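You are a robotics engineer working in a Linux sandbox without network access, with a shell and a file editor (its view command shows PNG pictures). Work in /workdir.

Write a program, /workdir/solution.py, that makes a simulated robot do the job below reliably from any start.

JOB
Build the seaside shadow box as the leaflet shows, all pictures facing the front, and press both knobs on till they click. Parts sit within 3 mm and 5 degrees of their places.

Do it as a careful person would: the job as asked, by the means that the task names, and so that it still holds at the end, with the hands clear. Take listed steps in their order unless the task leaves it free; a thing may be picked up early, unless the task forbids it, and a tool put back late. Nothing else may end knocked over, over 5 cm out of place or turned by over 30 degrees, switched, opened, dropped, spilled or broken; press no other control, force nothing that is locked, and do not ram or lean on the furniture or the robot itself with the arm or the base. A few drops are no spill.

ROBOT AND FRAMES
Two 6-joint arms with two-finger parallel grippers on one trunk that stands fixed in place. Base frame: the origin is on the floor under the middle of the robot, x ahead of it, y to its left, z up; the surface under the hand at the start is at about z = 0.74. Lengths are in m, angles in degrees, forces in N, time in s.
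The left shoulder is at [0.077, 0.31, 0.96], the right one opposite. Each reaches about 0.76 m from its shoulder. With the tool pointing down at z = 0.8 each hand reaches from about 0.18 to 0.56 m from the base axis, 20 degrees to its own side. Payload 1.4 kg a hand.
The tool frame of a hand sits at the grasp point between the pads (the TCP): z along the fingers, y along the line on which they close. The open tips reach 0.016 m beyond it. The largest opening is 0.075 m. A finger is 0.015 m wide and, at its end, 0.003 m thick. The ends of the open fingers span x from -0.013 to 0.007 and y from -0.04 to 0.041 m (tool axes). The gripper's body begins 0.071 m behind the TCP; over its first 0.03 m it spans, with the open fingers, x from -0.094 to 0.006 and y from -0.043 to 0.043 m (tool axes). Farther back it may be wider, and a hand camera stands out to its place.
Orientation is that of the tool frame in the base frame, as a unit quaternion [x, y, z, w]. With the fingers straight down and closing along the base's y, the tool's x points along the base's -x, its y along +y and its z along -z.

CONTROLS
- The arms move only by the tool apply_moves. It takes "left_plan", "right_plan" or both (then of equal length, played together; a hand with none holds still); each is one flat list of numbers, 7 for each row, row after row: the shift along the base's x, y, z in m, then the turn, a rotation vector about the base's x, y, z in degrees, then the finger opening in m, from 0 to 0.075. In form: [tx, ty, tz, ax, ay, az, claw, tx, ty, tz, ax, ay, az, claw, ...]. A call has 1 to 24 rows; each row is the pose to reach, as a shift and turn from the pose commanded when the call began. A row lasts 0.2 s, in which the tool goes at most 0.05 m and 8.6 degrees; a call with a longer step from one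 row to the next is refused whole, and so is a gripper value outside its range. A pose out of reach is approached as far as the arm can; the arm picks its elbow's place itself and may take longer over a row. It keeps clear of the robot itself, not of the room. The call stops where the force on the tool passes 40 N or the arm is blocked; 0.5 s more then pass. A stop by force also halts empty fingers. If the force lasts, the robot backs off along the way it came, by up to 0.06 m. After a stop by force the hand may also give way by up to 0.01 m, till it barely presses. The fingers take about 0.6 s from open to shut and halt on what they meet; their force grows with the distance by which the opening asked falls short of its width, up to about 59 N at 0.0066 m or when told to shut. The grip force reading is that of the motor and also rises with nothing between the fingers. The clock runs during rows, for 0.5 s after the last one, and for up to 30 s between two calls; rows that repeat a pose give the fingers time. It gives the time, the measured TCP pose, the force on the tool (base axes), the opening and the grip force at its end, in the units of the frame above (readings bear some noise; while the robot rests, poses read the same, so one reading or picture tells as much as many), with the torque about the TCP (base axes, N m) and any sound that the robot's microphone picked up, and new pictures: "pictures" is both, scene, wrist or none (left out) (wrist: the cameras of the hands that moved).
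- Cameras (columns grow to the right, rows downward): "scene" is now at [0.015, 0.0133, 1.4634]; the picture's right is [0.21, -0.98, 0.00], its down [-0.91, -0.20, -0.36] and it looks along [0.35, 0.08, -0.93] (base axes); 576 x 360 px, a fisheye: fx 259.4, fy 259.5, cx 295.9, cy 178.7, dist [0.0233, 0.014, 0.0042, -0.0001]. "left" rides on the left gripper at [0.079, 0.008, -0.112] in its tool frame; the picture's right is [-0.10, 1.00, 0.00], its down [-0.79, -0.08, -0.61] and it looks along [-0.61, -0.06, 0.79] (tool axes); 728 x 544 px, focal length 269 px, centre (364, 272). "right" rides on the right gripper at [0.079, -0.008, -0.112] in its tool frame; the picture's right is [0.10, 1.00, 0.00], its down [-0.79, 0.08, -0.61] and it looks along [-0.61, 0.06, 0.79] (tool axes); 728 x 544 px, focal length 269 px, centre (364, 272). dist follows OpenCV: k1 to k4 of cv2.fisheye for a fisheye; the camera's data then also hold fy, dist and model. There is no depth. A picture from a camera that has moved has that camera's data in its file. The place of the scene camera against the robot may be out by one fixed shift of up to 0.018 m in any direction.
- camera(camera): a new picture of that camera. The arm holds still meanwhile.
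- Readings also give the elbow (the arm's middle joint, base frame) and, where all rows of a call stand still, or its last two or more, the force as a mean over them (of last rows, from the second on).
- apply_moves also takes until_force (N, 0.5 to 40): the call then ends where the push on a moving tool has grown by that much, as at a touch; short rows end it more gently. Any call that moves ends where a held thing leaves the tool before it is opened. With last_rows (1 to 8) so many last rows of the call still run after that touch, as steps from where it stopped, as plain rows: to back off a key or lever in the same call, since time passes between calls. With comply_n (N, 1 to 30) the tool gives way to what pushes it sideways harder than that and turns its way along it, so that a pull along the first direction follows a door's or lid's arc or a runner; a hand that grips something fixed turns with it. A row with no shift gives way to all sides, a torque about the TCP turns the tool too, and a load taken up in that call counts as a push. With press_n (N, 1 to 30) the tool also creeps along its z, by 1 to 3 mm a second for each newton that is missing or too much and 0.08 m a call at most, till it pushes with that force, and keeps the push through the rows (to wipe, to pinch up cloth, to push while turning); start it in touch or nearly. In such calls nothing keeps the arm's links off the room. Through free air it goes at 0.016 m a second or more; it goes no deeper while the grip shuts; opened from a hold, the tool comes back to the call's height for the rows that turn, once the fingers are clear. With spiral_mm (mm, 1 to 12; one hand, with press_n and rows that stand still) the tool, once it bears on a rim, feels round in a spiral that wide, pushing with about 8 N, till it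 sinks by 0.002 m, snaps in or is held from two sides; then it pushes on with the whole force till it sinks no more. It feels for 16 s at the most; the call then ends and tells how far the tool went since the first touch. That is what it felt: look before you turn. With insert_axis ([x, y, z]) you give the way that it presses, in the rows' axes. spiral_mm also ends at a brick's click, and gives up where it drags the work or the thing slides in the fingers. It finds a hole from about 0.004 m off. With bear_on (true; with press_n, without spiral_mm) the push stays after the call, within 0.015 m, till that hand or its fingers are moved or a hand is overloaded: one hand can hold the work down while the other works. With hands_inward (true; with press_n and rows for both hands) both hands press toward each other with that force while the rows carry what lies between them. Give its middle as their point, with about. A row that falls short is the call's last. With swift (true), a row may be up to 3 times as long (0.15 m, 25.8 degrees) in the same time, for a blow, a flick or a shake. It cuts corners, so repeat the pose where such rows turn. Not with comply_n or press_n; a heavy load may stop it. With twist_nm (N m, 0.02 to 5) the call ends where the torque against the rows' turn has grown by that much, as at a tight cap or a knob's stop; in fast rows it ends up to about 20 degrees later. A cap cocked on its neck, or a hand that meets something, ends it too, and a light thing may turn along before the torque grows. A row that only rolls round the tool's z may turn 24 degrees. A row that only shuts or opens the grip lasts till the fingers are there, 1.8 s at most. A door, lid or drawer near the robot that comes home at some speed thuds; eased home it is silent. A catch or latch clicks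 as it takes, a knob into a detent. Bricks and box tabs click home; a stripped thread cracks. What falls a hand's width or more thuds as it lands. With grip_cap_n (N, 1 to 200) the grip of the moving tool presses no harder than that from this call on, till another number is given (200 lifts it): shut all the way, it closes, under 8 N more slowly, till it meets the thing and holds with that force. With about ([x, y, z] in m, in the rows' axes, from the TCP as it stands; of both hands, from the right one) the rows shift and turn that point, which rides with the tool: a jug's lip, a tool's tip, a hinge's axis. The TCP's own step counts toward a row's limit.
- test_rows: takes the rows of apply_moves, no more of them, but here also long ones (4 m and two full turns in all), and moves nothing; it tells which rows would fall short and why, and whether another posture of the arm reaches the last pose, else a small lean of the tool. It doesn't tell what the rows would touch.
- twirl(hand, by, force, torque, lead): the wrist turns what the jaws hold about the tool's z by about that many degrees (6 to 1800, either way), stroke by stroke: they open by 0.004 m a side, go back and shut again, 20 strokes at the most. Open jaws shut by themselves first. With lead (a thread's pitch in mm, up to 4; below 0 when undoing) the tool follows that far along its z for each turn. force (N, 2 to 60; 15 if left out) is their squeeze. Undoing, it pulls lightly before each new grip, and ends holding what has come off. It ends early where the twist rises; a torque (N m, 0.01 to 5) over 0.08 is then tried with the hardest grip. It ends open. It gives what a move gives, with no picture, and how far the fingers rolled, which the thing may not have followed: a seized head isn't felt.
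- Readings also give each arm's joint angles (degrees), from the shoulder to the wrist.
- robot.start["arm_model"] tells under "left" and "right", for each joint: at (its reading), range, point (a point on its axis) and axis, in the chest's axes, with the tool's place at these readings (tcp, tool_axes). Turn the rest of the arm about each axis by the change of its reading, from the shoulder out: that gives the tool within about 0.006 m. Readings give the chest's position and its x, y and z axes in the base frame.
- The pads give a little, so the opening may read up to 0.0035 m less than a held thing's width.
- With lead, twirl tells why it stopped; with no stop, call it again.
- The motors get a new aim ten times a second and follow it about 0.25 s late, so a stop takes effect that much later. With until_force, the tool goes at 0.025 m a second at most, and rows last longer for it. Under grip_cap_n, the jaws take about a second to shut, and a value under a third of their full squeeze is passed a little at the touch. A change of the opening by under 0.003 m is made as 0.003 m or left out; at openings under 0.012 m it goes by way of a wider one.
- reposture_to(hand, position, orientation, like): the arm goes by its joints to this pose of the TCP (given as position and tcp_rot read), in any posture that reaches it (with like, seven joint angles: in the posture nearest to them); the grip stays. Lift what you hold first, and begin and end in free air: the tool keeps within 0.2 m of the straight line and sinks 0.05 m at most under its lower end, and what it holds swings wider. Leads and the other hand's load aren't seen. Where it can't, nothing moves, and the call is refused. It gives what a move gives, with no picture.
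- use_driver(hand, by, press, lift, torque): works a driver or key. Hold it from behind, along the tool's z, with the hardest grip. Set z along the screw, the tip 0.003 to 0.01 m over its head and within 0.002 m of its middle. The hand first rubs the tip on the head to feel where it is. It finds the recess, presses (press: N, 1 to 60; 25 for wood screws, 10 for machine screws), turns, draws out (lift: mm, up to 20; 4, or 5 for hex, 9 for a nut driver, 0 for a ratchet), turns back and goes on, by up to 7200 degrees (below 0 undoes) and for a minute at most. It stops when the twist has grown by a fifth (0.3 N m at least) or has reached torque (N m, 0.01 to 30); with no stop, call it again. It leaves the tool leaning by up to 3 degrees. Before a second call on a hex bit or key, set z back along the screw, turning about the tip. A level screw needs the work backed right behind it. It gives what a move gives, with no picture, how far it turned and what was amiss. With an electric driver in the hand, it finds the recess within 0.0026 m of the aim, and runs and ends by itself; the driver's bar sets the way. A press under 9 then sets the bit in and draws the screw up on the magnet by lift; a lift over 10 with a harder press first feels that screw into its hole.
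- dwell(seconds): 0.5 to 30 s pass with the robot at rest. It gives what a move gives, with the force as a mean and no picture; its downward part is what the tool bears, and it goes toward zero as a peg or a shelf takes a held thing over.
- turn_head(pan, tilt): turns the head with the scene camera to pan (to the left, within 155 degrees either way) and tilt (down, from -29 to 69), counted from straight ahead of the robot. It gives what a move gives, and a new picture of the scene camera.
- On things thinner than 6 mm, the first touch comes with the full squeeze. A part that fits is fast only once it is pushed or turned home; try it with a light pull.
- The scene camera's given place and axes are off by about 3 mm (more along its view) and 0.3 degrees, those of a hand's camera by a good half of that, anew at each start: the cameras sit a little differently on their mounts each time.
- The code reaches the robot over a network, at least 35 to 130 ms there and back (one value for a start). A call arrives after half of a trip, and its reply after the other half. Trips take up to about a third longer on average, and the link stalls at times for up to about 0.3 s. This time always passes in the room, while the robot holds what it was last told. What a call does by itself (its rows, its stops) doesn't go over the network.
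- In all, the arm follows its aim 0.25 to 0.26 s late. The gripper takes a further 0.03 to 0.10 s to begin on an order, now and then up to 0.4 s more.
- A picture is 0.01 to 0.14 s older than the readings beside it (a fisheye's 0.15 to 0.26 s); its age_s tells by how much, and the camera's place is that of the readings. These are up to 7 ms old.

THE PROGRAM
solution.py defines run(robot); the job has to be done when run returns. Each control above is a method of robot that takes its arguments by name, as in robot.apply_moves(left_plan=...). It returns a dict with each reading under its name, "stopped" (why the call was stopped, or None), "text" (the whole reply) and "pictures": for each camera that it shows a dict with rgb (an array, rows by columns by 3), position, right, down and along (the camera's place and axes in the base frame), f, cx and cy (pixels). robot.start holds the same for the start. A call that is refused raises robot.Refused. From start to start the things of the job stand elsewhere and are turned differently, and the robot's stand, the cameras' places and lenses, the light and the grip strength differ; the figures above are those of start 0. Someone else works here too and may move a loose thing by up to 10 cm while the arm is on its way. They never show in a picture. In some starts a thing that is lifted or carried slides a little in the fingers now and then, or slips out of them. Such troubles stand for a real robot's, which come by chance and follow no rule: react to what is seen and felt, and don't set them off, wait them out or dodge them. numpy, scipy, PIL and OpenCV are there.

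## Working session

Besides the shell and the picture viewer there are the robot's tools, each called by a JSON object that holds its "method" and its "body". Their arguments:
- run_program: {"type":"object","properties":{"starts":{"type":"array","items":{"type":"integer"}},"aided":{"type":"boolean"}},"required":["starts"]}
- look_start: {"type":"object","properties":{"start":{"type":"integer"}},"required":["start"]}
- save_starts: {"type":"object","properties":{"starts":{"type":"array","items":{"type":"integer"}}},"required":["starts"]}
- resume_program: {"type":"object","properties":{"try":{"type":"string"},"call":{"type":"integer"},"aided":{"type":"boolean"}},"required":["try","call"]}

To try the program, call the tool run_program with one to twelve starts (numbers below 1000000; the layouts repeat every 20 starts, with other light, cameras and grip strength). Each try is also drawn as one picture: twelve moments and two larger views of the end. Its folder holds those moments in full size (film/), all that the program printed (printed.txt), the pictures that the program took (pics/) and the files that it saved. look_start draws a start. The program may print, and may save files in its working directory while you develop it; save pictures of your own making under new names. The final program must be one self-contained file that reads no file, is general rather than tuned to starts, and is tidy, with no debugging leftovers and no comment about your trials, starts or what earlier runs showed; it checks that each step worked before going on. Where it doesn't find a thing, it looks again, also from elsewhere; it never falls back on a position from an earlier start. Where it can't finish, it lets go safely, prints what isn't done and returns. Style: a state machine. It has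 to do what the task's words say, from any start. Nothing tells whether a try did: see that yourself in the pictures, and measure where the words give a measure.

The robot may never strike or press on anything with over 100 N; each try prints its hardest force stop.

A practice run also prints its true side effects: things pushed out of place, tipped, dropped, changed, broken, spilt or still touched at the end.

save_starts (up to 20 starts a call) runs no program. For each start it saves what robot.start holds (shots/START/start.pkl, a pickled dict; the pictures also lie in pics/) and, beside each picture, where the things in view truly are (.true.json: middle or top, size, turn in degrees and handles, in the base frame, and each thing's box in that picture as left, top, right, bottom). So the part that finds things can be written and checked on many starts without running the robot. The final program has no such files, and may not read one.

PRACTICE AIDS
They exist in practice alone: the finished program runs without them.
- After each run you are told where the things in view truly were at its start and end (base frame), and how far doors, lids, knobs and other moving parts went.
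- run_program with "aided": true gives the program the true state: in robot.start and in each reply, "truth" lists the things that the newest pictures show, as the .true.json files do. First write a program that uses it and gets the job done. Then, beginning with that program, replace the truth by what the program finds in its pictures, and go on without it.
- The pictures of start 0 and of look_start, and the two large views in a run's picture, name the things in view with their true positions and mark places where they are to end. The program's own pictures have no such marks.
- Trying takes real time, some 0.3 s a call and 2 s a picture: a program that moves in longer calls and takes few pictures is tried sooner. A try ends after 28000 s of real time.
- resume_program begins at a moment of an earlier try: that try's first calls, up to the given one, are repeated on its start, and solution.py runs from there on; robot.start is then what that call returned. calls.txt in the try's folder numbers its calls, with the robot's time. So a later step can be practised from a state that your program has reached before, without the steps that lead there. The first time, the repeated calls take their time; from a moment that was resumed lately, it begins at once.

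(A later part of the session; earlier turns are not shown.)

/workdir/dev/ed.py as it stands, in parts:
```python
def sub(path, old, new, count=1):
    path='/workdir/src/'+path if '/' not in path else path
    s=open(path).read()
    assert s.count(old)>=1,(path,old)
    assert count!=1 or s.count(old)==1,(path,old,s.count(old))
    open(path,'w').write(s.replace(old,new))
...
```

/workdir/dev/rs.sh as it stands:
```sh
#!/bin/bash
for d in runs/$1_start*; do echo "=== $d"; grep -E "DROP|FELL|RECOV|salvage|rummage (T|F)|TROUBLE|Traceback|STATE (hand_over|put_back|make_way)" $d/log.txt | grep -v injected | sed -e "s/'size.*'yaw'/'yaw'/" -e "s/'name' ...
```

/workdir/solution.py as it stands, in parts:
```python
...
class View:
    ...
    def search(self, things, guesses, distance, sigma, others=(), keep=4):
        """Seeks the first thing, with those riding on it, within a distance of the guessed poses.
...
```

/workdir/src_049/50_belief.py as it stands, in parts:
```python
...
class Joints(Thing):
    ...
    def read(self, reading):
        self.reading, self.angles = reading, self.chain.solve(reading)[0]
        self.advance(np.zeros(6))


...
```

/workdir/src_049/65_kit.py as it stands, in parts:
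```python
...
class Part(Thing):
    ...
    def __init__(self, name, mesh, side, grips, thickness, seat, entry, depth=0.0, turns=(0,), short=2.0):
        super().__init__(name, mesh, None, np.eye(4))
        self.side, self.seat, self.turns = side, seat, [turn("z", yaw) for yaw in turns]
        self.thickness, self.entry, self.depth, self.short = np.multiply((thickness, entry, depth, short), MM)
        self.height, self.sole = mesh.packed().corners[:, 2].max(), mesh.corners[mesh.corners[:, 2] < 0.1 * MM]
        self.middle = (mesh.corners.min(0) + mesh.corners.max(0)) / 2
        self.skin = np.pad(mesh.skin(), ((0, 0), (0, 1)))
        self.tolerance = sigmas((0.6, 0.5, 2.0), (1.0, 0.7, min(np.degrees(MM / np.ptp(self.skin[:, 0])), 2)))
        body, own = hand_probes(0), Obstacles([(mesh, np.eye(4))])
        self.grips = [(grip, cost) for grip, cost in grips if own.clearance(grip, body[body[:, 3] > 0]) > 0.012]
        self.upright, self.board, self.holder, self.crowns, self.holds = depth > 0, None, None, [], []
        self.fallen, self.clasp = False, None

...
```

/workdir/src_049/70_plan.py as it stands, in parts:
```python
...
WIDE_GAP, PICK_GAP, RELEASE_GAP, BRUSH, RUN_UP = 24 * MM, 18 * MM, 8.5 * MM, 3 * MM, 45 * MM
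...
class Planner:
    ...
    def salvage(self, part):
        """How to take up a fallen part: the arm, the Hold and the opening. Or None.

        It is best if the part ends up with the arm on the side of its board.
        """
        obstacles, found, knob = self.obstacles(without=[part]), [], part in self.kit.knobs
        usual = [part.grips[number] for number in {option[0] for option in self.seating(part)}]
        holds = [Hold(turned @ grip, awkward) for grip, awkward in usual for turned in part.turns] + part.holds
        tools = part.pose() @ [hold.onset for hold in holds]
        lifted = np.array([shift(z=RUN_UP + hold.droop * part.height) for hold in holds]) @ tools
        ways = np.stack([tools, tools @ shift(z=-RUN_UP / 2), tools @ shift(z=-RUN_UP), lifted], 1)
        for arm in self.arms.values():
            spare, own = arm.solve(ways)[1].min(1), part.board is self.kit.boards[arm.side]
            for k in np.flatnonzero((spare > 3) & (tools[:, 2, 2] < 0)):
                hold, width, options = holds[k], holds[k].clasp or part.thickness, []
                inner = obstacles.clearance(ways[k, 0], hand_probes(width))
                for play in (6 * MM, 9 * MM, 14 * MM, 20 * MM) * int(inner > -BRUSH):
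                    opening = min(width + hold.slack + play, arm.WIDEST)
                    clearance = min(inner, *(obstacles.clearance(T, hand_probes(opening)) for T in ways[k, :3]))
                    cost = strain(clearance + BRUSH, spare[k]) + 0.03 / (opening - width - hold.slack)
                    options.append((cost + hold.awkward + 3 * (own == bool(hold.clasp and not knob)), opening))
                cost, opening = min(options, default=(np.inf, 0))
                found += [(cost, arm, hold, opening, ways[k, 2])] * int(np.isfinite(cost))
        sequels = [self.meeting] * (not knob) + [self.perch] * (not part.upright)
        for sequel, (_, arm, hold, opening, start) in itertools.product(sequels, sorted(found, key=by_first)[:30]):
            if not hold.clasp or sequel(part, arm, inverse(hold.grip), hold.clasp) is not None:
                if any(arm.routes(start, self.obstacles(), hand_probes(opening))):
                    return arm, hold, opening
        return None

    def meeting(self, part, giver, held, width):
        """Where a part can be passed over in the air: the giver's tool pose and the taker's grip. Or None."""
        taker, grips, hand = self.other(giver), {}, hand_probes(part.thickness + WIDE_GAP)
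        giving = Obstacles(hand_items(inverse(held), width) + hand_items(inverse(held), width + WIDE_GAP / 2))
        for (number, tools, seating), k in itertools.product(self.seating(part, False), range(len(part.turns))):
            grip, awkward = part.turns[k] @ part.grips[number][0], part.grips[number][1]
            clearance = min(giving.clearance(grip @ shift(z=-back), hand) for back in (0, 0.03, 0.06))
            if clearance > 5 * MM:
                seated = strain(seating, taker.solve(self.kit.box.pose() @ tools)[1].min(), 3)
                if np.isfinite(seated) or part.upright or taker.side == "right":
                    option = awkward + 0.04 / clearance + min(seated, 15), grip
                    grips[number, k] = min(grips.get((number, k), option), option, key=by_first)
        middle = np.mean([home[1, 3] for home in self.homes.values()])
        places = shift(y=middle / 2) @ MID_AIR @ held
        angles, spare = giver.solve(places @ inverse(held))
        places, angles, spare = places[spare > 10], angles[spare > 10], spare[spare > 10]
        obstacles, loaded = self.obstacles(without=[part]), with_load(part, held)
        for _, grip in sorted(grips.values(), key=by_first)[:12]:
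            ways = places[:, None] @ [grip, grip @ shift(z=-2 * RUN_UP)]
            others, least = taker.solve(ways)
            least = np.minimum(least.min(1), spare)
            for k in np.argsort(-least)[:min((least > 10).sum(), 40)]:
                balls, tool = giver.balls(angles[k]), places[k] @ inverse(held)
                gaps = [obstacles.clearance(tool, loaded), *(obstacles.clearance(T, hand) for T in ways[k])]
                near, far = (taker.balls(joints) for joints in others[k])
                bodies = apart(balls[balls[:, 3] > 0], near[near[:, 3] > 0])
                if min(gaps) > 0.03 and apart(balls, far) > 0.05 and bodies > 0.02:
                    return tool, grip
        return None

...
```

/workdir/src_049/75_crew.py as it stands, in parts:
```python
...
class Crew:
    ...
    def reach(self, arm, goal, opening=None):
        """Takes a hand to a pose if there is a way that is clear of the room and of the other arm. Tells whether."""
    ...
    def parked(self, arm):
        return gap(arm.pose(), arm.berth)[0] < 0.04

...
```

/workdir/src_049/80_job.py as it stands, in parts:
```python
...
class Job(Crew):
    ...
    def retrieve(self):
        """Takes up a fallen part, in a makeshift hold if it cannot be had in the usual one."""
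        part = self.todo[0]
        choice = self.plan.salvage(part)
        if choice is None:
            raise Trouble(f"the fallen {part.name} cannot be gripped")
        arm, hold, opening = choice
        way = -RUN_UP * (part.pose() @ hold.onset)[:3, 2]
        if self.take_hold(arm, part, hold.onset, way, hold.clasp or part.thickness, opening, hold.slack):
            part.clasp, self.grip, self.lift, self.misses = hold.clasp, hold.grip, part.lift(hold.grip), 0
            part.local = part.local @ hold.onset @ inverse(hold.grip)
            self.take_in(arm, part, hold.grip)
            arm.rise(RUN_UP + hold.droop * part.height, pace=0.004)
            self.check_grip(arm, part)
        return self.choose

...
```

```bash
cd /workdir; bash dev/rs.sh 050 | sed -e 's/, foot_top_z//g' -e 's/yaw: //g' -e 's/clasp, //' -e 's/000000000000[0-9]*//g' | cut -c1-330 | grep -v '^$'
```

```text
=== runs/050_start284
119 DROP boat 0.45: fell [0.394, 0.223, 0.778], -96.0, tilt: 0: [0.747, 0.809]} [2 views err(4 2 -0) y0.1 t1/0 9s]
    133 salv (left, (0 0 32), z(0.00 0.00 -1.00), None, skew 0, open 0.024) 0s RECOVERED
370 DROP right 0.59: fell [0.471, 0.193, 0.748], -163.0, tilt: 84: [0.74, 0.756]} [2 views err(4 1 0) y-0.2 t84/84 32s]
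    382 salv None 1s |382  TROUBLE the fallen right side panel cannot be gripped
396 DROP sky 0.48: fell [0.486, -0.137, 0.792], -98.0, tilt: 12: [0.747, 0.836]} [2 views err(5 0 -2) y-0.0 t12/12 33s]
    408 salv (right, (-43 0 79), z(0.00 0.00 -1.00), None, skew 0, open 0.024) 8s |416  STATE make_way sky |418  TROUBLE the right arm was stopped: stopped in row 4 (ri fell [0.48, -0.093, 0.789], -78.0, tilt: 25: [0.743, 0.835]} [2 views err(5 1 -2) y-0.7 t25/25 33s]
    430 salv (right, (0 0 67), z(0.00 0.00 -1.00), None, skew 0, open 0.024) 14s |439  STATE make_way sky RECOVERED
510 DROP pane 0.40: fell [0.437, -0.226, 0.761], -121.0, tilt: 88: [0.756, 0.765]} [2 views err(5 1 -1) y-0.3 t88/88 25s]
    522 salv (left, (68 0 67), z(-0.77 0.00 0.64), 0.004, skew 32, open 0.022) 1s
=== runs/050_start285
51 DROP surf 0.26: fell [0.279, 0.316, 0.76], -91.0, tilt: 0: [0.747, 0.772]} [2 views err(3 7 -1) y0.2 t2/0 33s] RECOVERED
165 DROP wave 0.47: fell [0.369, 0.266, 0.765], -100.0, tilt: 0: [0.747, 0.783]} [2 views err(4 6 -0) y-0.4 t0/0 28s]
    177 salv (left, (-11 0 19), z(0.00 0.00 -1.00), None, skew 0, open 0.018) 0s RECOVERED
264 DROP lighthouse 0.26: fell [0.428, 0.158, 0.777], -91.0, tilt: 61: [0.754, 0.8]} [2 views err(4 6 -1) y0.6 t61/61 23s]
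    276 salv (right, (-0 3 14), z(-0.00 0.97 0.26), 0.0355, skew 0, open 0.056) 2s |288  STATE hand_over lighthouse RECOVERED
351 DROP big 0.63: fell [0.459, 0.067, 0.742], -159.0, tilt: 90: [0.74, 0.744]} [2 views err(3 6 0) y-0.1 t90/90 14s]
    365 salv (left, (0 0 58), z(-0.13 0.97 0.22), 0.058, skew 0, open 0.075) 1s |373  STATE hand_over big wheel RECOVERED
496 DROP right 0.78: fell [0.206, 0.031, 0.742], 87.0, tilt: 90: [0.74, 0.744]} [2 views err(15 7 0) y-0.5 t90/90 15s]
    508 salv None 0s |508  TROUBLE the fallen right side panel cannot be gripped
522 DROP sky 0.13: fell [0.497, -0.283, 0.804], -84.0, tilt: 0: [0.759, 0.849]} [2 views err(4 5 -2) y-0.5 t0/0 21s]
    532 salv (right, (0 0 67), z(0.00 0.00 -1.00), None, skew 0, open 0.024) 1s RECOVERED
=== runs/050_start286
193 DROP pier 0.42: fell [0.458, 0.169, 0.756], -137.0, tilt: 81: [0.746, 0.765]} [2 views err(5 3 -1) y0.0 t82/81 18s]
    207 salv (left, (28 -3 27), z(-0.26 -0.97 -0.00), 0.0345, skew 0, open 0.055) 2s |214  STATE hand_over pier RECOVERED
271 DROP lighthouse 0.31: fell [0.464, 0.122, 0.761], 103.0, tilt: 99: [0.736, 0.785]} |297  TROUBLE the dropped lighthouse is not in sight
312 DROP big 0.83: fell [0.206, -0.025, 0.048], -95.0, tilt: 90: [0.046, 0.05]} |336  TROUBLE the dropped big wheel is not in sight
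375 DROP left 0.56: fell [0.417, 0.16, 0.758], -89.0, tilt: 90: [0.751, 0.765]} [14 views err(6 3 -0) y-0.6 t91/90 10s]
=== runs/050_start287
85 DROP beach 0.57: fell [0.273, 0.077, 0.742], -29.0, tilt: 90: [0.74, 0.744]} [2 views err(5 0 -0) y0.1 t90/90 8s]
    99 salv (right, (-0 1 3), z(-0.00 1.00 -0.00), 0.03, skew 0, open 0.050) 1s |115  TROUBLE the fingers closed to 0.0 mm on the beach huts fell [0.27, 0.079, 0.742], -31.0, tilt: 90: [0.74, 0.744]} [2 views err(4 -1 1) y0.0 t88/90 10s]
    127 salv (right, (-0 1 3), z(-0.00 1.00 -0.00), 0.03, skew 0, open 0.050) 1s |144  TROUBLE the fingers closed to 0.0 mm on the beach huts fell [0.272, 0.075, 0.742], -32.0, tilt: 90: [0.74, 0.744]} [2 views err(4 -1 1) y0.6 t88/90 9s]
    156 salv (right, (-0 1 3), z(-0.00 1.00 -0.00), 0.03, skew 0, open 0.050) 2s |173  TROUBLE the fingers closed to 0.0 mm on the beach huts fell [0.278, 0.071, 0.742], -31.0, tilt: 90: [0.74, 0.744]} [2 views err(4 -1 1) y0.0 t88/90 16s]
    185 salv (right, (-0 1 3), z(-0.00 1.00 -0.00), 0.03, skew 0, open 0.050) 1s |202  TROUBLE the fingers closed to 0.0 mm on the beach huts fell [0.278, 0.072, 0.742], -31.0, tilt: 90: [0.74, 0.744]} [2 views err(3 -1 1) y0.2 t88/90 13s]
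    214 salv (right, (-0 1 3), z(-0.00 1.00 -0.00), 0.03, skew 0, open 0.050) 1s |231  TROUBLE the fingers closed to 0.0 mm on the beach huts
282 DROP wave 0.45: fell [0.241, 0.266, 0.755], -20.0, tilt: 110: [0.747, 0.763]} [2 views err(4 1 -0) y1.2 t106/110 39s]
    295 salv (left, (33 -1 18), z(0.00 -1.00 -0.00), 0.036, skew 0, open 0.050) 1s |310  TROUBLE the fingers closed to 0.0 mm on the wave fell [0.241, 0.268, 0.755], -16.0, tilt: 110: [0.747, 0.763]} [2 views err(5 0 -0) y0.1 t107/110 30s]
    322 salv None 1s |322  TROUBLE the fallen wave cannot be gripped
408 DROP big 0.29: fell [0.376, 0.219, 0.755], -19.0, tilt: 88: [0.745, 0.764]} [2 views err(5 -0 -2) y0.1 t88/88 13s]
    422 salv (left, (-0 1 3), z(-0.00 1.00 -0.00), 0.026, skew 0, open 0.040) 0s |431  STATE hand_over big wheel RECOVERED
=== runs/050_start288
50 DROP surf 0.16: fell [0.331, 0.395, 0.76], -92.0, tilt: 0: [0.747, 0.772]} [2 views err(3 5 -1) y-0.5 t2/0 22s] RECOVERED
140 DROP boat 0.55: fell [0.362, 0.199, 0.765], -92.0, tilt: 53: [0.729, 0.801]} |168  TROUBLE the dropped boat is not in sight
187 DROP wave 0.68: fell [0.417, 0.279, 0.749], 91.0, tilt: 90: [0.747, 0.751]} [10 views err(3 4 0) y-0.4 t88/90 99s]
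    204 salv None 0s |204  TROUBLE the fallen wave cannot be gripped
220 DROP pier 0.76: fell [0.423, 0.127, 0.765], 89.0, tilt: 158: [0.724, 0.806]} [2 views err(2 4 0) y0.8 t158/158 10s]
    232 salv None 0s |232  TROUBLE the fallen pier cannot be gripped
247 DROP lighthouse 0.47: fell [0.45, 0.232, 0.795], -92.0, tilt: 14: [0.752, 0.838]} [2 views err(3 4 -1) y-0.9 t14/14 12s]
    259 salv None 1s |259  TROUBLE the fallen lighthouse cannot be gripped
=== runs/050_start289
49 DROP surf 0.15: fell [0.33, 0.399, 0.76], -89.0, tilt: 0: [0.747, 0.772]} [2 views err(5 5 0) y-0.7 t3/0 31s] RECOVERED
107 DROP beach 0.70: fell [0.394, 0.157, 0.742], -106.0, tilt: 90: [0.74, 0.744]} [2 views err(3 4 1) y0.0 t88/90 15s]
    121 salv (left, (-0 1 3), z(-0.00 1.00 -0.00), 0.03, skew 0, open 0.050) 1s |129  STATE hand_over beach huts RECOVERED
181 DROP boat 0.50: fell [0.346, 0.127, 0.771], -110.0, tilt: 0: [0.74, 0.802]} [2 views err(4 4 0) y-0.1 t1/0 8s]
    193 salv (left, (0 0 32), z(0.00 0.00 -1.00), None, skew 0, open 0.024) 1s RECOVERED
319 DROP lighthouse 0.40: fell [0.447, 0.264, 0.785], -89.0, tilt: 52: [0.744, 0.826]} [6 views err(4 4 -0) y0.5 t52/52 42s]
    347 salv (left, (0 0 55), z(-0.26 0.00 -0.97), None, skew 0, open 0.024) 0s RECOVERED
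448 DROP left 0.14: fell [0.522, 0.273, 0.792], -89.0, tilt: 0: [0.747, 0.837]} [2 views err(5 4 1) y-0.3 t1/0 18s] RECOVERED
=== runs/050_start290
54 DROP surf 0.77: fell [0.384, 0.056, 0.747], 0.0, tilt: 112: [0.74, 0.753]} [3 views err(-0 -0 -0) y0.1 t112/112 18s]
    70 salv (right, (-18 -0 12), z(0.26 -0.97 -0.00), 0.025, skew 0, open 0.031) 1s |88  TROUBLE the surf is not in sight fell [0.385, 0.085, 0.749], 20.0, tilt: 90: [0.747, 0.751]} [2 views err(0 0 -0) y-0.0 t95/90 28s]
    100 salv (right, (-55 -3 17), z(0.26 -0.97 -0.00), 0.0155, skew 0, open 0.036) 1s |112  STATE hand_over surf |121  TROUBLE the left arm was stopped: out of reach |128  STATE hand_over surf |137  TROUBLE the left arm was stopped: out of reach |144  STATE hand_over surf |153  TROUBLE the left arm was stopped: out of reach |160
206 DROP beach 0.57: fell [-0.424, 0.704, 0.03], -39.0, tilt: 90: [0.0, 0.06]} |234  TROUBLE the dropped beach huts is not in sight
259 DROP boat 0.11: fell [0.521, -0.121, 0.742], -133.0, tilt: 90: [0.74, 0.744]} [8 views err(-0 -1 1) y0.0 t91/90 13s]
    273 salv (right, (-0 -0 4), z(-0.00 -0.97 -0.26), 0.018, skew 0, open 0.038) 1s |283  STATE hand_over boat RECOVERED
367 DROP wave 0.71: fell [0.321, 0.022, 0.755], -58.0, tilt: 91: [0.74, 0.77]} [2 views err(-1 -2 -1) y0.7 t89/91 22s]
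    381 salv (right, (-33 4 18), z(0.00 1.00 -0.00), 0.036, skew 0, open 0.056) 2s |392  STATE hand_over wave RECOVERED
=== runs/050_start291
164 DROP wave 0.41: fell [0.406, 0.247, 0.765], -98.0, tilt: 0: [0.747, 0.783]} [2 views err(4 -3 -1) y0.5 t1/0 21s]
    177 salv (left, (0 0 19), z(0.00 0.00 -1.00), None, skew 0, open 0.024) 0s RECOVERED
226 DROP pier 0.66: fell [0.514, 0.233, 0.772], 95.0, tilt: 150: [0.733, 0.811]} [6 views err(4 -4 -1) y1.3 t150/150 49s]
    254 salv (left, (0 -1 3), z(-0.00 0.87 0.50), 0.038, skew 0, open 0.047) 1s |270  STATE hand_over pier RECOVERED
338 DROP lighthouse 0.78: fell [0.325, -0.029, 0.791], -141.0, tilt: 32: [0.753, 0.829]} [2 views err(5 -5 -2) y-0.3 t33/32 24s]
    349 salv (right, (0 0 54), z(0.00 0.00 -1.00), None, skew 0, open 0.024) 1s |364  TROUBLE the fingers closed to 10.9 mm on the lighthouse fell [0.32, -0.02, 0.793], -140.0, tilt: 27: [0.753, 0.832]} [2 views err(4 -5 -2) y-0.7 t28/27 28s]
    378 salv (right, (0 0 54), z(0.00 0.00 -1.00), None, skew 0, open 0.024) 1s |383  TROUBLE the lighthouse is not in sight fell [0.32, -0.02, 0.793], -140.0, tilt: 27: [0.753, 0.832]} [2 views err(4 -5 -2) y0.1 t28/27 11s]
    394 salv (right, (-0 1 3), z(-0.00 0.87 -0.50), 0.022, skew 0, open 0.042) 1s |420  TROUBLE the fingers closed to 34.7 mm on the lighthouse fell [0.322, -0.019, 0.793], -141.0, tilt: 27: [0.753, 0.832]} [2 views err(5 -6 -3) y-0.8 t28/27 10s]
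    432 salv (right, (0 -1 3), z(-0.00 0.87 -0.50), 0.022, skew 0, open 0.042) 1s |459  TROUBLE the fingers closed to 34.3 mm on the lighthouse
```

```bash
cd /workdir; cat dev/fin.py | head -30; python3 dev/fin.py $(ls -d runs/049_start* | xargs -n1 basename) 2>&1 | tail -14 | cut -c1-250; awk '$1>=99 && $1<=115' runs/050_start287/log.txt | cut -c1-150; awk '$1>=112 && $1<=121' runs/050_start290/log.txt | cut -c1-170
```

```text
"""final truth of each part against its seat (aided runs)"""
import sys
src=open('/workdir/dev/lk.py').read().split("if __name__")[0]
exec(src);exec(_d[_d.index('TNAME ='):_d.index('def vs_truth')])
for run in sys.argv[1:]:
    job,S=open_run(run);print('==',run)
    last={}
    for s in S['looks']:
        T={}
        for t in s['truth'] or []: T.setdefault(t['name'],[]).append(t)
        if 'shadow box frame' not in T: continue
        unsnap(job,s);b=T['shadow box frame'][0];B=job.kit.box.pose()
        yaw=heading(B)+wrap(b['yaw']-heading(B),180);Bt=shift(*b['centre'][:2],TABLE_Z)@turn('z',yaw)
        for p in job.kit.parts:
            if p not in job.todo and TNAME.get(p.name,p.name) in T:
                k=p.mesh.packed().corners;c=apply(p.seat,(k.min(0)+k.max(0))/2)
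                e=min(((apply(inverse(Bt),t['centre'])-c)*1000 for t in T[TNAME.get(p.name,p.name)]),key=np.linalg.norm)
                t=min(T[TNAME.get(p.name,p.name)],key=lambda t:np.linalg.norm(apply(inverse(Bt),t['centre'])-c))
                if np.linalg.norm(e)<30: last.setdefault(p.name,[]).append(np.r_[e,t['tilt']])
    for n,v in last.items(): v=np.array(v);print('%-17s'%n,v[-1].round(1),'mean',v.mean(0).round(1),'max tilt',v[:,3].max())
print(t)
Traceback (most recent call last):
  File "/workdir/dev/fin.py", line 6, in <module>
    job,S=open_run(run);print('==',run)
          ~~~~~~~~^^^^^
  File "<string>", line 10, in open_run
EOFError: Ran out of input
  99  230   look#26L box  500:0.98:0.91 d3.0 (-0.3 -1.9 1.8)(-0.4 0.2 -0.1) err(6 -1 -1) y-0.1 t0/0 
  99  238     rummage True beach huts at (0.278 0.077 0.742) yaw-29 tilt90 err(5 0 -0) y0.1 t90/90 8s
  99  238 STATE retrieve beach huts 
  99  238     meeting ('(0.470 -0.031 0.980)', 'z(0.13 0.22 -0.97)', 'grip', '(0 0 28)', 'z(-0.26 0.00 -0.97)') 0s
  99  239     salvage ('right', '(-0 1 3)', 'z(-0.00 1.00 -0.00)', 'clasp', 0.03, 'skew 0', 'open 0.050') 1s
  99  239   reach right (0.269 0.061 0.801) NO WAY
 101  246   reach left (0.186 0.480 0.990) (0.9 0.6 -1.7)(0.2 -0.3 0.0) q (-52 -1 103 82 91 3) off (-0.7 0.5 -0.0 -4.0 -1.0 -1.2) w12.1
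 103  250   reach right (0.269 0.061 0.801) (0.2 -1.9 -1.8)(-0.4 0.2 -0.5) q (60 51 72 59 89 -1) off (-0.2 -0.2 0.4 -2.8 0.4 -0.6) w49.5
 104  251   look#27R box  500:0.96:0.89 d5.5 (0.6 1.4 2.1)(0.3 0.2 0.0) err(6 -1 -1) y-0.1 t0/0 
 104  251     spot beach huts 500:0.94 d3.3 (0.5 0.4 -1.1)(0.9 0.1 -0.2) err(5 -0 0) y-0.0 t89/90 => (54.4 128.0 -10.7)(-77.6 52.2 -53.2)
 104  251   settle 0 (-0.0 -1.8 0.7)(-0.2 -0.7 -0.6) -> (-0.0 -1.8 0.7)(-0.2 -0.7 -0.6)
 105  253   glide (-0.3 -0.4 -2.4)(-0.2 0.0 -0.1) w49.5 F(-1.8 -0.2 2.9) T(0.07 0.02 0.00)
 106  254   look#28R box  500:0.96:0.79 d3.1 (-0.2 -0.2 0.3)(0.0 0.0 -0.1) err(6 -0 -0) y-0.1 t0/0 
 106  255     spot beach huts 500:0.95 d0.8 (0.1 0.1 0.0)(-0.3 0.1 0.0) err(5 -0 -0) y-0.1 t89/90 => (54.4 128.0 -10.8)(-77.9 52.4 -53.1)
 112  258   settle 6 (-0.3 -0.7 -4.2)(-0.1 0.4 -0.3) -> (-0.3 -1.1 -3.7)(0.1 0.2 -0.1)
 113  260   jaws 0.0 (-1.3 0.8 -0.0)(0.1 -0.2 0.7) F(-1.6 -1.9 6.0) T(0.06 0.00 0.02)
 114  261   jaws 49.5 (0.1 -12.4 -1.3)(2.2 0.2 0.1) F(1.0 -1.5 6.5) T(0.03 0.11 0.00)
 115  264   look#29R box  500:0.18:0.23/500:0.96:0.81 d2.2 (-0.7 3.0 -0.3)(0.2 0.1 0.3) err(6 -0 -0) y-0.1 t0/0 
 115  265     spot beach huts 500:0.96 d0.7 (-3.8 1.4 0.3)(0.9 1.8 0.1) err(6 -1 -1) y0.1 t88/90 => (53.3 131.6 -12.2)(-76.4 53.3 -54.7)
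 115  265 TROUBLE the fingers closed to 0.0 mm on the beach huts
 115  265 STATE recover beach huts 
 112  354   glide (1.1 0.8 2.4)(0.4 -0.5 -0.0) w14.1 F(-0.5 1.1 -1.7) T(0.01 0.02 -0.01)
 112  354 STATE hand_over surf 
 113  356     spot surf 67:0.87 d5.4 (0.7 0.3 0.5)(-0.8 -0.3 0.3) err(-1 -0 2) y0.2 t92/90 => (-0.4 183.6 40.9)(90.5 18.2 16.3)
 113  356     meeting ('(0.330 -0.057 0.980)', 'z(-0.29 0.50 -0.82)', 'grip', '(0 0 14)', 'z(0.26 0.00 -0.97)') 0s
 115  363   reach right (0.330 -0.057 0.980) (-1.7 0.8 -0.0)(-0.1 0.3 0.1) q (21 19 94 74 54 101) off (0.0 -0.3 0.4 -0.4 1.3 -2.3) w14.1
 115  365   reach left (0.231 -0.095 0.970) NO WAY
 117  371   reach right (0.186 -0.480 0.990) (1.1 -0.3 -2.2)(-0.1 0.0 0.0) q (-55 -1 103 79 89 3) off (0.0 -0.3 0.4 -0.4 1.3 -2.3) w14.1
 119  377   reach left (0.231 -0.095 0.970) (0.6 -0.6 1.6)(0.0 0.4 -0.2) q (87 42 80 62 156 -42) off (0.0 0.1 0.0 -3.0 0.7 -2.6) w28.0
 120  378    TEXT ['left hand out of reach, approached as far as the arm can: row 8 (row 8: the arm would meet the other arm; short by 0.008 m and 1.0 degrees)']
 121  379 TROUBLE the left arm was stopped: out of reach
 121  379 STATE recover surf 
```

```bash
cd /workdir; cat > /tmp/e.py <<'E'
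exec(open('/workdir/dev/ed.py').read())
sub('80_job.py','''part.thickness + WIDE_GAP)
        for back in (RUN_UP, 0):''','''part.thickness + WIDE_GAP)
        if self.parked(giver) and not self.reach(giver, tool):
            return self.set_down
        for back in (RUN_UP, 0):''')
sub('80_job.py','''        arm, hold, opening = choice
''','''        arm, hold, opening = choice
        part.tried.append(hold.clasp)
''')
sub('65_kit.py','self.fallen, self.clasp = False, None','self.fallen, self.clasp, self.tried = False, None, []')
sub('70_plan.py','''                    options.append((cost + hold.awkward + 3 * (own == bool(hold.clasp and not knob)), opening))
                cost, opening = min(options, default=(np.inf, 0))
''','''                    options.append((cost, opening))
                cost, opening = min(options, default=(np.inf, 0))
                cost += hold.awkward + 3 * (own == bool(hold.clasp and not knob)) + 1.5 * part.tried.count(hold.clasp)
''')
sub('70_plan.py','It is best if the part ends up with the arm on the side of its board.','It is best if the part ends up with the arm on the side of its board, and in a hold not yet tried.')
E
python3 /tmp/e.py; awk 'length>120' src/*.py; cat src/00_head.py src/10_geometry.py src/15_chain.py src/50_belief.py
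```

```text
"""Builds the seaside shadow box with two soft arms, guided by the hand cameras."""
import contextlib
import itertools
import operator

import cv2
import numpy as np
from scipy.spatial.transform import Rotation

# ---------------------------------------------------------------------------
# Poses (4 x 4 matrices; lengths in m, angles in degrees unless said otherwise)
# ---------------------------------------------------------------------------
MM = 0.001
by_first = operator.itemgetter(0)


def rotation(vector):
    """Rotation matrix of a rotation vector in radians."""
    return cv2.Rodrigues(np.asarray(vector, float))[0]


def rotation_vector(matrix):
    """Rotation vector, in radians, of a rotation matrix."""
    return Rotation.from_matrix(matrix[:3, :3]).as_rotvec()


def pose(position=(0, 0, 0), matrix=None):
    result = np.eye(4)
    result[:3, 3] = position
    if matrix is not None:
        result[:3, :3] = matrix
    return result


def shift(x=0.0, y=0.0, z=0.0):
    return pose((x, y, z))


def turn(axis, degrees):
    return pose(matrix=rotation(np.radians(degrees) * np.eye(3)["xyz".index(axis)]))


def pointing(a, b):
    """A pose at the point a whose z points at b."""
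    way = (b - a) / np.linalg.norm(b - a)
    axis = np.cross((0, 0, 1), way)
    return pose(a, rotation(axis / (np.linalg.norm(axis) + 1e-9) * np.arccos(way[2])))


def inverse(T):
    return pose(-T[:3, :3].T @ T[:3, 3], T[:3, :3].T)


def apply(T, points):
    return np.asarray(points, float) @ T[:3, :3].T + T[:3, 3]


def nudge(step):
    """The pose of a small step: three shifts, then a rotation vector in radians."""
    return pose(step[:3], rotation(step[3:]))


def step_of(T):
    return np.r_[T[:3, 3], rotation_vector(T)]


def cross_matrix(v):
    return np.array([[0, -v[2], v[1]], [v[2], 0, -v[0]], [-v[1], v[0], 0.0]])


def adjoint(T):
    """Carries a small step from the frame T into the frame that T is given in."""
    result = np.zeros((6, 6))
    result[:3, :3] = result[3:, 3:] = T[:3, :3]
    result[:3, 3:] = cross_matrix(T[:3, 3]) @ T[:3, :3]
    return result


def heading(T):
    return np.degrees(np.arctan2(T[1, 0], T[0, 0]))


def tilt(T):
    return np.degrees(np.arccos(np.clip(T[2, 2], -1, 1)))


def wrap(degrees, period=360):
    return (degrees + period / 2) % period - period / 2


def arc_between(A, B):
    """The rotation vector, in radians, that turns the pose A into B."""
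    return rotation_vector(B[:3, :3] @ A[:3, :3].T)


def blend(A, B, share):
    """The pose that share of the way from A to B."""
    return pose(A[:3, 3] + share * (B[:3, 3] - A[:3, 3]), rotation(share * arc_between(A, B)) @ A[:3, :3])


def gap(A, B):
    """Distance (m) and angle (degrees) between two poses."""
    return np.linalg.norm(A[:3, 3] - B[:3, 3]), np.degrees(np.linalg.norm(arc_between(A, B)))


def within(A, B, distance, degrees):
    return np.less(gap(A, B), (distance, degrees)).all()


def distinct(poses, most):
    """The first few of some poses, leaving out those that are much like an earlier one."""
    kept = []
    for T in poses:
        if len(kept) < most and not any(within(T, other, 0.01, 8) for other in kept):
            kept.append(T)
    return kept


# ---------------------------------------------------------------------------
# Arm kinematics
# ---------------------------------------------------------------------------
JOINTS = [0, 1, 3, 4, 5, 6]


def spins(axis, radians):
    """Rotation matrices about one axis, one for each angle."""
    K = cross_matrix(axis)
    radians = np.asarray(radians)[..., None, None]
    return np.eye(3) + np.sin(radians) * K + (1 - np.cos(radians)) * (K @ K)


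def swing(axis, a, b):
    """The angle about the axis, in radians, that takes direction a toward direction b."""
    return np.arctan2(np.cross(a, b) @ axis, (a * b).sum(-1) - (a @ axis) * (b @ axis))


class Chain:
    """One arm: a swivel, three parallel hinges, and a wrist whose two axes meet."""

    def __init__(self, start, side):
        model, chest = start["arm_model"][side], pose(start["chest position"], np.array(start["chest axes"]).T)
        self.rest, self.limits = np.array(model["at"])[JOINTS], np.array(model["range"])[JOINTS]
        self.points = apply(chest, model["point"])[JOINTS]
        self.axes = np.array(model["axis"])[JOINTS] @ chest[:3, :3].T
        self.axes /= np.linalg.norm(self.axes, axis=1)[:, None]
        self.tool = chest @ pose(model["tcp"], Rotation.from_matrix(np.array(model["tool_axes"]).T).as_matrix())
        self.wrist = self.points[5] + self.axes[5] * ((self.points[4] - self.points[5]) @ self.axes[5])

    def forward(self, angles):
        """The tool's pose, each joint's place, and the tool's step (own frame) for a radian of each joint."""
        T, places, axes = np.eye(4), [], []
        for point, axis, angle in zip(self.points, self.axes, np.radians(angles - self.rest)):
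            places.append(apply(T, point))
            axes.append(T[:3, :3] @ axis)
            R = rotation(axis * angle)
            T = T @ pose(point - R @ point, R)
        T, places, axes = T @ self.tool, np.array(places), np.array(axes)
        return T, places, np.vstack([(np.cross(axes, T[:3, 3] - places) @ T[:3, :3]).T, (axes @ T[:3, :3]).T])

    def to_wrist(self, poses):
        """The way from the swivel to the wrist, at tool poses."""
        return poses[..., :3, :3] @ apply(inverse(self.tool), self.wrist) + poses[..., :3, 3] - self.points[0]

    def radius(self, poses):
        """How far the wrist is from the swivel's axis, near which the arm cannot be steered."""
        return np.linalg.norm(self.to_wrist(poses)[..., :2], axis=-1)

    def solve(self, poses, offsets=0.0):
        """Joint angles (less offsets) for tool poses, and the degrees to spare (below 0: out of reach)."""
        poses = np.asarray(poses)
        swivel, hinge, _, _, bend, roll = self.axes
        base, shoulder, elbow, knuckle = self.points[:4]
        wrist = self.to_wrist(poses)
        first = swing(swivel, self.wrist - base, wrist)
        back = spins(swivel, -first)
        rest = back @ poses[..., :3, :3] @ self.tool[:3, :3].T
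        pointing = rest @ roll
        a, b = hinge @ roll, hinge @ np.cross(bend, roll)
        fifth = np.sign(b) * (np.arcsin(np.clip(pointing @ hinge, -1, 1)) - np.arcsin(a))
        pitch = swing(hinge, spins(bend, fifth) @ roll, pointing)
        sixth = swing(roll, bend, spins(bend, -fifth) @ spins(hinge, -pitch) @ rest @ bend)
        span = (back @ wrist[..., None])[..., 0] + base - spins(hinge, pitch) @ (self.wrist - knuckle) - shoulder
        upper, fore = elbow - shoulder, knuckle - elbow
        sizes = np.linalg.norm(upper), np.linalg.norm(fore)
        cosine = ((span ** 2).sum(-1) - sizes[0] ** 2 - sizes[1] ** 2) / (2 * sizes[0] * sizes[1])
        third = np.arccos(np.clip(cosine, -1, 1)) - swing(hinge, upper, fore)
        second = swing(hinge, upper + spins(hinge, third) @ fore, span)
        angles = np.stack([first, second, third, pitch - second - third, fifth, sixth], -1)
        middle, half = self.limits.mean(1), np.ptp(self.limits, axis=1) / 2
        away = wrap(self.rest + np.degrees(angles) - offsets - middle)
        spare = (half - np.maximum(np.abs(away), np.abs(away + offsets))).min(-1)
        return middle + away, np.minimum(spare, np.minimum((0.97 - cosine) * 100, (self.radius(poses) - 0.13) * 200))


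# ---------------------------------------------------------------------------
# The belief: where everything is, and how surely (one Kalman filter)
# ---------------------------------------------------------------------------
def sigmas(mm, degrees):
    """Standard deviations of a step, from shifts in mm and turns in degrees (one for all, or one per axis)."""
    return np.r_[np.broadcast_to(mm, 3) * MM, np.radians(np.broadcast_to(degrees, 3))]


def flat(mm, degrees):
    """Standard deviations for a thing that stands on a level surface."""
    return sigmas((mm, mm, 0.1), (0.03, 0.03, degrees))


class Thing:
    """Anything with a pose against a parent (None for the base frame)."""

    def __init__(self, name, mesh, parent, local):
        self.name, self.mesh, self.parent, self.local = name, mesh, parent, local
        self.slopes, self.span = np.eye(6), None

    def pose(self):
        return self.local if self.parent is None else self.parent.pose() @ self.local

    def item(self):
        return self.mesh, self.pose()

    def advance(self, step):
        self.local = self.local @ nudge(step)

    def rides_on(self, other):
        return self is other or (self.parent is not None and self.parent.rides_on(other))


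class Joints(Thing):
    """The tool's pose as the motors read it, corrected by an offset for each joint."""

    def __init__(self, chain, shoulder):
        super().__init__("joints", None, shoulder, np.eye(4))
        self.chain, self.offsets = chain, np.zeros(6)
        self.reading, self.angles, self.places = chain.tool, chain.rest, None

    def advance(self, step):
        self.offsets = self.offsets + np.degrees(step)
        self.local, self.places, self.slopes = self.chain.forward(self.angles + self.offsets)

    def read(self, reading):
        self.reading, self.angles = reading, self.chain.solve(reading)[0]
        self.advance(np.zeros(6))


class Belief:
    """The things, and the joint covariance of a small step of each against its parent."""

    def __init__(self):
        self.things, self.spread = [], np.zeros((0, 0))

    def add(self, thing, sigma):
        size = len(self.spread)
        thing.span, self.spread = slice(size, size + 6), np.pad(self.spread, (0, 6))
        self.things.append(thing)
        self.loosen(thing, sigma)
        return thing

    def loosen(self, thing, sigma, about=np.eye(4)):
        """The thing may have moved by so much, about a frame given in its own."""
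        root = adjoint(about) * sigma
        self.spread[thing.span, thing.span] += root @ root.T

    def fade(self, thing, share, sigma):
        """Keeps only a share of what is known of the thing's step."""
        self.spread[thing.span] *= share
        self.spread[:, thing.span] *= share
        self.loosen(thing, sigma * np.sqrt(1 - share ** 2))

    def put(self, thing, parent, local, sigma):
        thing.parent, thing.local = parent, local
        self.fade(thing, 0, sigma)

    def slopes(self, thing):
        """The thing's step, in its own frame, for a unit of each unknown."""
        result, back, link = np.zeros((6, len(self.spread))), inverse(thing.pose()), thing
        while link is not None:
            result[:, link.span] = adjoint(back @ link.pose()) @ link.slopes
            link = link.parent
        return result

    def slopes_from(self, viewer, thing):
        """The thing's step against a viewer, in the viewer's frame."""
        return adjoint(inverse(viewer.pose()) @ thing.pose()) @ self.slopes(thing) - self.slopes(viewer)

    def attach(self, thing, parent):
        """From now on the thing rides on another parent."""
        before, place = self.slopes(thing), thing.pose()
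        thing.parent, thing.local = parent, place if parent is None else inverse(parent.pose()) @ place
        change = np.eye(len(self.spread))
        change[thing.span] += before - self.slopes(thing)
        self.spread = change @ self.spread @ change.T

    @contextlib.contextmanager
    def riding(self, things, carrier):
        """For a while, some loose things ride on a carrier."""
        for thing in things:
            self.attach(thing, carrier)
        try:
            yield
        finally:
            for thing in things:
                self.attach(thing, None)

    def gain(self, rows, noise):
        return self.spread @ rows.T @ np.linalg.inv(rows @ self.spread @ rows.T + np.diag(np.square(noise)))

    def tell(self, rows, surprise, noise):
        """Takes in a measurement: rows times the unknowns are surprise, give or take noise."""
        gain = self.gain(rows, noise)
        self.advance(gain @ surprise)
        self.spread = self.spread - gain @ rows @ self.spread

    def steer(self, thing, local, about, axes, sigma):
        """The thing is now at a new pose against its parent, as far as some axes of a frame in it go."""
        rows = np.zeros((6, len(self.spread)))
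        rows[:, thing.span] = adjoint(inverse(about))
        self.tell(rows[axes], step_of(inverse(thing.local @ about) @ local @ about)[axes], sigma[axes])

    def advance(self, step):
        for thing in self.things:
            thing.advance(step[thing.span])

    def state(self):
        return self.spread.copy(), [dict(vars(thing)) for thing in self.things]

    def restore(self, state):
        self.spread = state[0].copy()
        for thing, values in zip(self.things, state[1]):
            vars(thing).update(values)
```

```bash
cd /workdir; cat src/72_fitting.py; sed -n 1,45p src/75_crew.py; sed -n 1,72p src/65_kit.py; cat build.sh
```

```text
# ---------------------------------------------------------------------------
# Lowering a held part into a slot or onto pins
# ---------------------------------------------------------------------------
class Fitting:
    """A held part's way down to a seat on a base. It meets the base at the height entry and starts at hover."""
    # Presses, each as newtons down and newtons of sway, for a part that is caught at the mouth or farther in.
    AT_MOUTH = ((2, 0.6), (2, 1.3), (3, 2.0), (4, 2.4))
    INSIDE = (None, (3, 0.0), (5, 1.0), (8, 1.5), (11, 1.5))
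    MOUTH, GIVE = 4.5 * MM, 0.25 * MM

    def __init__(self, arm, part, base, seat, entry, hover):
        self.arm, self.part, self.base, self.seat, self.entry, self.hover = arm, part, base, seat, entry, hover

    def aim(self, height, offset=(0, 0)):
        """The tool's pose that holds the part that high above the seat, and so many mm beside it."""
        return shift(z=height) @ self.base.pose() @ self.seat @ at(*offset) @ inverse(self.part.local)

    def foot(self):
        return self.part.local[:3, 3]

    def errors(self):
        """How far each corner of the part's sole is from its place."""
        return apply(inverse(self.base.pose() @ self.seat) @ self.part.pose(), self.part.sole) - self.part.sole

    def height(self):
        return self.errors()[:, 2].mean()

    def astray(self):
        return np.abs(self.errors()[:, :2]).max()

    def guided(self):
        """Whether a panel is so far down between the posts that it runs in their grooves."""
        return self.entry > 0.05 and self.height() < self.entry - 0.03

    def engaged(self):
        """Whether the part is well down in its slot or on its pins, and not beside them."""
        errors = self.errors()
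        beside = self.astray() > 3.5 * MM or (self.part.upright and abs(errors[:, 1].mean()) > 2 * MM)
        return self.guided() or (errors[:, 2].max() < self.entry - self.MOUTH and not beside)

    def seated(self):
        return self.engaged() and self.height() < self.part.short

    def approach(self):
        """Brings the part to just above the mouth, from below or from above."""
        arm, near = self.arm, self.entry + 6 * MM
        if self.height() < near:
            arm.rise(near - self.errors()[:, 2].min(), pace=0.005)
        else:
            arm.settle(self.aim(self.hover), self.foot(), sigmas((2, 2, 6), 1.5), 3)
            if np.abs(arm.error(self.aim(self.hover), self.foot())[0][:3]).max() > 0.012:
                raise Trouble(f"something is in the way of the {self.part.name}")
            arm.glide([self.aim(near)], pace=0.006)

    def enter(self, offset):
        """Lines the part up finely and sets it into the mouth."""
        self.arm.settle(self.aim(self.entry + 4 * MM, offset), self.foot(), self.part.tolerance, 6)
        self.arm.step_to(self.aim(self.entry - 3 * MM, offset), self.foot(), self.part.tolerance, free=False)

    def lower(self, offset):
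        """Lowers the part step by step. Where it catches it is pressed, gently at first, and worked about."""
        lowest, stalls = self.height(), 0
        while lowest > 0.5 * MM and (self.guided() or self.astray() < 5 * MM):
            inside = lowest < self.entry - self.MOUTH
            presses = self.INSIDE[:2 if lowest < self.part.short + 0.5 * MM else None] if inside else self.AT_MOUTH
            if stalls >= len(presses):
                break
            if presses[stalls]:
                self.arm.push(self.aim(lowest, (0, 0) if inside else offset), self.foot(), *presses[stalls])
                reached = self.height() + self.GIVE * presses[stalls][0]
            else:
                goal = self.aim(lowest - (0.015 if lowest > 0.018 else 0.006))
                self.arm.step_to(goal, self.foot(), self.part.tolerance * (1, 1, 0.4, 1, 1, 1), free=False)
                reached = self.height()
            lowest, stalls = (reached, 0) if reached < lowest - 1.5 * MM else (lowest, stalls + 1)
        self.arm.relax()

    def square(self):
        """Stands a seated plate upright in the play of its socket, by turning it about its foot."""
        beside = self.part.pose()[:3, 3] - (self.base.pose() @ self.seat)[:3, 3]
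        self.arm.settle(shift(*beside) @ self.aim(0), self.foot(), sigmas(3, (0.5, 3, 3)), 3, free=False)

    def cage(self, upright):
        """Lets a standing plate come to rest between barely open fingers. upright is the tool's pose on the base."""
        self.arm.jaws(self.part.thickness + 2.5 * MM)
        self.arm.settle(self.base.pose() @ upright, PINCH, sigmas((3, 0.5, 3), 1.5), 3)
        self.arm.jaws(self.arm.opening)


# ---------------------------------------------------------------------------
# Both arms together: looking at things, getting to them, taking hold of them
# ---------------------------------------------------------------------------
class Crew:
    """The arms, the cameras, and what is believed of the things on the table."""

    def __init__(self, robot):
        self.robot, self.belief = robot, Belief()
        self.arms = {side: Arm(robot, self.belief, side) for side in ("left", "right")}
        self.head = self.belief.add(Thing("head camera", None, None, np.eye(4)), sigmas(10, 0.3))
        self.kit = Kit(self.belief)
        self.plan = Planner(self.kit, self.arms)

    def other(self, arm):
        return self.plan.other(arm)

    def load(self, arm):
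        return next((part for part in self.kit.parts if part.parent is arm.tool), None)

    def held(self):
        """The part that is in either hand, if any."""
        return next(filter(None, map(self.load, self.arms.values())), None)

    def free_first(self, arms):
        return sorted(arms, key=lambda arm: self.load(arm) is not None)

    def screens(self):
        return [item for arm in self.arms.values() for item in arm.items() + arm.links()] + [TRUNK]

    def snap(self, arm):
        """A new view from a hand's camera, taken at rest and together with the readings of both arms."""
        reply = arm.send([], pictures="wrist")
        self.other(arm).note(reply)
        return View(self.belief, hand_picture(reply["pictures"][arm.side]), arm.camera, self.screens)

    def overview(self, pan, tilt):
        """A new view from the scene camera."""
        picture, place = overhead_picture(self.robot.turn_head(pan=pan, tilt=tilt)["pictures"]["scene"])
        self.belief.put(self.head, None, place, sigmas(10, 0.3))
        return View(self.belief, picture, self.head)

    def views(self):
        """Views of the whole table: from the head at several gazes, then from each free hand."""
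        for gaze in ((0, 58), (15, 62), (-15, 62), (0, 48)):
            yield self.overview(*gaze)
# ---------------------------------------------------------------------------
# The things of the job, and the ways to hold them
# ---------------------------------------------------------------------------
PINCH = np.array([1.4 * MM, 0, FINGER_TIP])


def at(x, y, z=0.0, yaw=0.0):
    """A level pose, given in mm and degrees."""
    return shift(x * MM, y * MM, z * MM) @ turn("z", yaw)


def grips_at(place, offsets=(0,), leans=(0,), yaws=(0, 180)):
    """Tool poses that pinch across a place's y, each with how awkward it is. The fingertips reach down to the place."""
    return [(place @ at(offset, 0, 5.2 * abs(np.sin(np.radians(lean))), yaw) @ turn("y", lean) @ DOWN @ shift(*-PINCH),
             0.09 * abs(lean) + 0.1 * abs(offset)) for offset in offsets for lean in leans for yaw in yaws]


class Hold:
    """A way to take up a fallen part.

    clasp is the part's width between the fingers if the hold is a makeshift, with which it cannot be built in.
    Fingers that overlap its faces by a bite may come at them askew; it then turns flush as it is lifted.
    """

    def __init__(self, grip, awkward, clasp=None, skew=0.0, bite=0.0):
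        self.grip, self.awkward, self.clasp = grip, awkward + 6 * bool(clasp) + abs(skew) / 8, clasp
        self.onset = grip @ shift(z=FINGER_TIP - bite / 2) @ turn("x", skew) @ shift(z=bite / 2 - FINGER_TIP)
        self.droop = abs(np.tan(np.radians(skew)))
        self.slack = self.droop * bite


def edge_holds(spans):
    """Ways to hold a cutout across its edges, from either face."""
    return [Hold(grip, awkward + 6 / depth, width * MM)
            for (x, z, angle, width), face, depth in itertools.product(spans, (90, -90), (4, 1.5, 0.7))
            for grip, awkward in grips_at(at(x, 0, z) @ turn("y", angle) @ turn("x", face) @ at(0, 0, -depth),
                                          leans=(0, 15, -15, 30, -30))]


def rim_holds(width, height):
    """Ways to hold a panel by its faces, anywhere along its rim. Near the middle of its top they are no makeshift."""
    holds, pad = [], finger_rings(np.arange(15.7, -40, -1))[:, :2].reshape(-1, 3) * MM
    for angle, along, across in ((0, width, height), (180, width, height), (90, height, width), (-90, height, width)):
        rim = at(0, 0, height / 2) @ turn("y", angle) @ at(0, 0, across / 2 - 11)
        for offset in np.linspace(-1, 1, 7) * (along / 2 - 12):
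            clasp = None if angle == 0 and abs(offset) < 0.3 * width else 4 * MM
            for grip, awkward in grips_at(rim, (offset,), (0, 20, -20, 40, -40)):
                covered = np.abs(apply(grip, pad)[:, ::2] / MM - (0, height / 2)) < (width / 2, height / 2)
                bite = np.ptp(pad[covered.all(1), 2])
                holds += [Hold(grip, 2 + awkward / 3, clasp, skew, bite) for skew in (0, 12, -12, 22, -22, 32, -32)]
    return [hold for hold in holds if hold.slack < 10 * MM]


def bar_holds():
    """Ways to hold the top frame by one of its bars: across it from either face, or by its faces from outside."""
    under, holds = at(0, 0, 7) @ turn("x", 180), []
    bars = [(at(x, 53, 0), 18) for x in (0, 35, -35, 55, -55)] + [(at(78, y, 0, -90), 20) for y in (26, -26)]
    places = [(at(x, 0, 25) @ turn("x", 180), 14) for x in (30, -30, 50, -50)]
    for (bar, width), yaw in itertools.product(bars, (0, 180)):
        rim = at(0, 5 - width / 2, LID_THICKNESS / 2) @ turn("x", -90)
        places += [(turn("z", yaw) @ bar @ place, clasp)
                   for place, clasp in ((at(0, 0, -1), width), (under, width), (rim, LID_THICKNESS))]
    for place, clasp in places:
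        holds += [Hold(grip, awkward, clasp * MM) for grip, awkward in grips_at(place, leans=(0, 20, -20, 35, -35))]
    return holds


def roller_holds():
    """Ways to hold a knob that lies on its side or on its head: the nearer to its head the hand is, the better."""
    places = [at(0, 0, 8, yaw) @ turn("y", tip) @ at(0, 0, -4) for yaw in range(0, 360, 15) for tip in (90, 180)]
    return [Hold(grip, 12 * grip[2, 2] + 12, 18 * MM) for place in places
            for grip, _ in grips_at(place, leans=(0, 10, -10, 20, -20, 28, -28, 36, -36))]
#!/bin/bash
# usage: build.sh [extra dev files]
cd /workdir; cat src/*.py "$@" > solution.py; python3 -m py_compile solution.py && wc -l solution.py
```

```bash
cd /workdir; ./build.sh; python3 -m pyflakes solution.py 2>&1 | head; python3 - <<'E'
import ast,re,collections
s=open('solution.py').read();t=ast.parse(s)
names=collections.Counter(re.findall(r'[A-Za-z_]\w*',s))
for n in ast.walk(t):
    if isinstance(n,(ast.FunctionDef,ast.ClassDef)) and names[n.name]<2 and not n.name.startswith('__'): print('unused',n.name,n.lineno)
    if isinstance(n,ast.Name) and isinstance(n.ctx,ast.Store) and names[n.id]<2: print('unused name',n.id,n.lineno)
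    if isinstance(n,ast.Attribute) and isinstance(n.ctx,ast.Store) and names[n.attr]<2: print('unused attr',n.attr,n.lineno)
    if isinstance(n,ast.FunctionDef):
        used={x.id for x in ast.walk(n) if isinstance(x,ast.Name) and isinstance(x.ctx,ast.Load)}
        for a in n.args.args:
            if a.arg not in used and a.arg!='self': print('unused arg',n.name,a.arg)
        for x in ast.walk(n):
            if isinstance(x,ast.Name) and isinstance(x.ctx,ast.Store) and x.id not in used and x.id!='_': print('unused local',n.name,x.id)
L=s.split('\n')
for i,l in enumerate(L):
    if l.startswith('# -----') and i>0 and not L[i-1].startswith('#') and (L[i-1]!='' or (L[i-2]!='' and i>12) or L[i-3]==''): print('blank',i+1)
    if l.rstrip()!=l: print('trail',i+1)
print(re.findall(r'(?i).*(?:truth|trial|debug|start \d|earlier run|todo:|open\().*',s))
print([l for l in L if 'print(' in l])
print([l.strip() for l in L if re.search(r'\s#|^#',l) and not l.startswith('# ---')])
E
```

```text
3211 solution.py
python3.13: No module named pyflakes
blank 852
['        if not self.todo:']
['    def footprint(self):', '        ring = thing.mesh.footprint()[:, :2]', '                print(f"Trouble: {trouble}.")', '                arm.tow(track, held, thing.mesh.footprint())', '        print("\\n".join(flaws) or "The shadow box is built, and both knobs have clicked.")', '        print("Not done: " + (", ".join(part.name for part in self.todo) or "pushing the board back") + ".")']
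['# Poses (4 x 4 matrices; lengths in m, angles in degrees unless said otherwise)', '# Arm kinematics', '# Meshes and a small renderer', '# Comparing a rendered view with a real picture', "BEHIND = 0.85  # what has less than this share of a thing's nearness lies well behind it", '# The kit. Every part has x to the right, y to the back and z up from its foot (mm).', '# For each cutout: its mesh, the length of its tab, its holder on the board, its socket in the box,', '# the height to which the fingertips reach down, and where along it they may pinch.', '# Where the fingers can span a plate that lies flat: the middle (x, z), the degrees from its height, and the width.', '# The hand, in the tool frame (mm)', '# Up the finger: height, far edge, thickness.', '# The belief: where everything is, and how surely (one Kalman filter)', '# Seeing: fitting the belief to one picture, and searching it for a thing', '# Moving an arm', "# Whatever the joints' offsets, the position reads about right on the table ahead of the shoulder.", '# The things of the job, and the ways to hold them', '# Finding a part that has been dropped', '# Planning: grips, where the box should stand, and how to drag it there', "DECK_EDGE = 0.165  # the trunk's deck overhangs the table up to here", '# Lowering a held part into a slot or onto pins', '# Presses, each as newtons down and newtons of sway, for a part that is caught at the mouth or farther in.', '# Both arms together: looking at things, getting to them, taking hold of them', '# The job, as a state machine: each state does one step and returns the next']
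```

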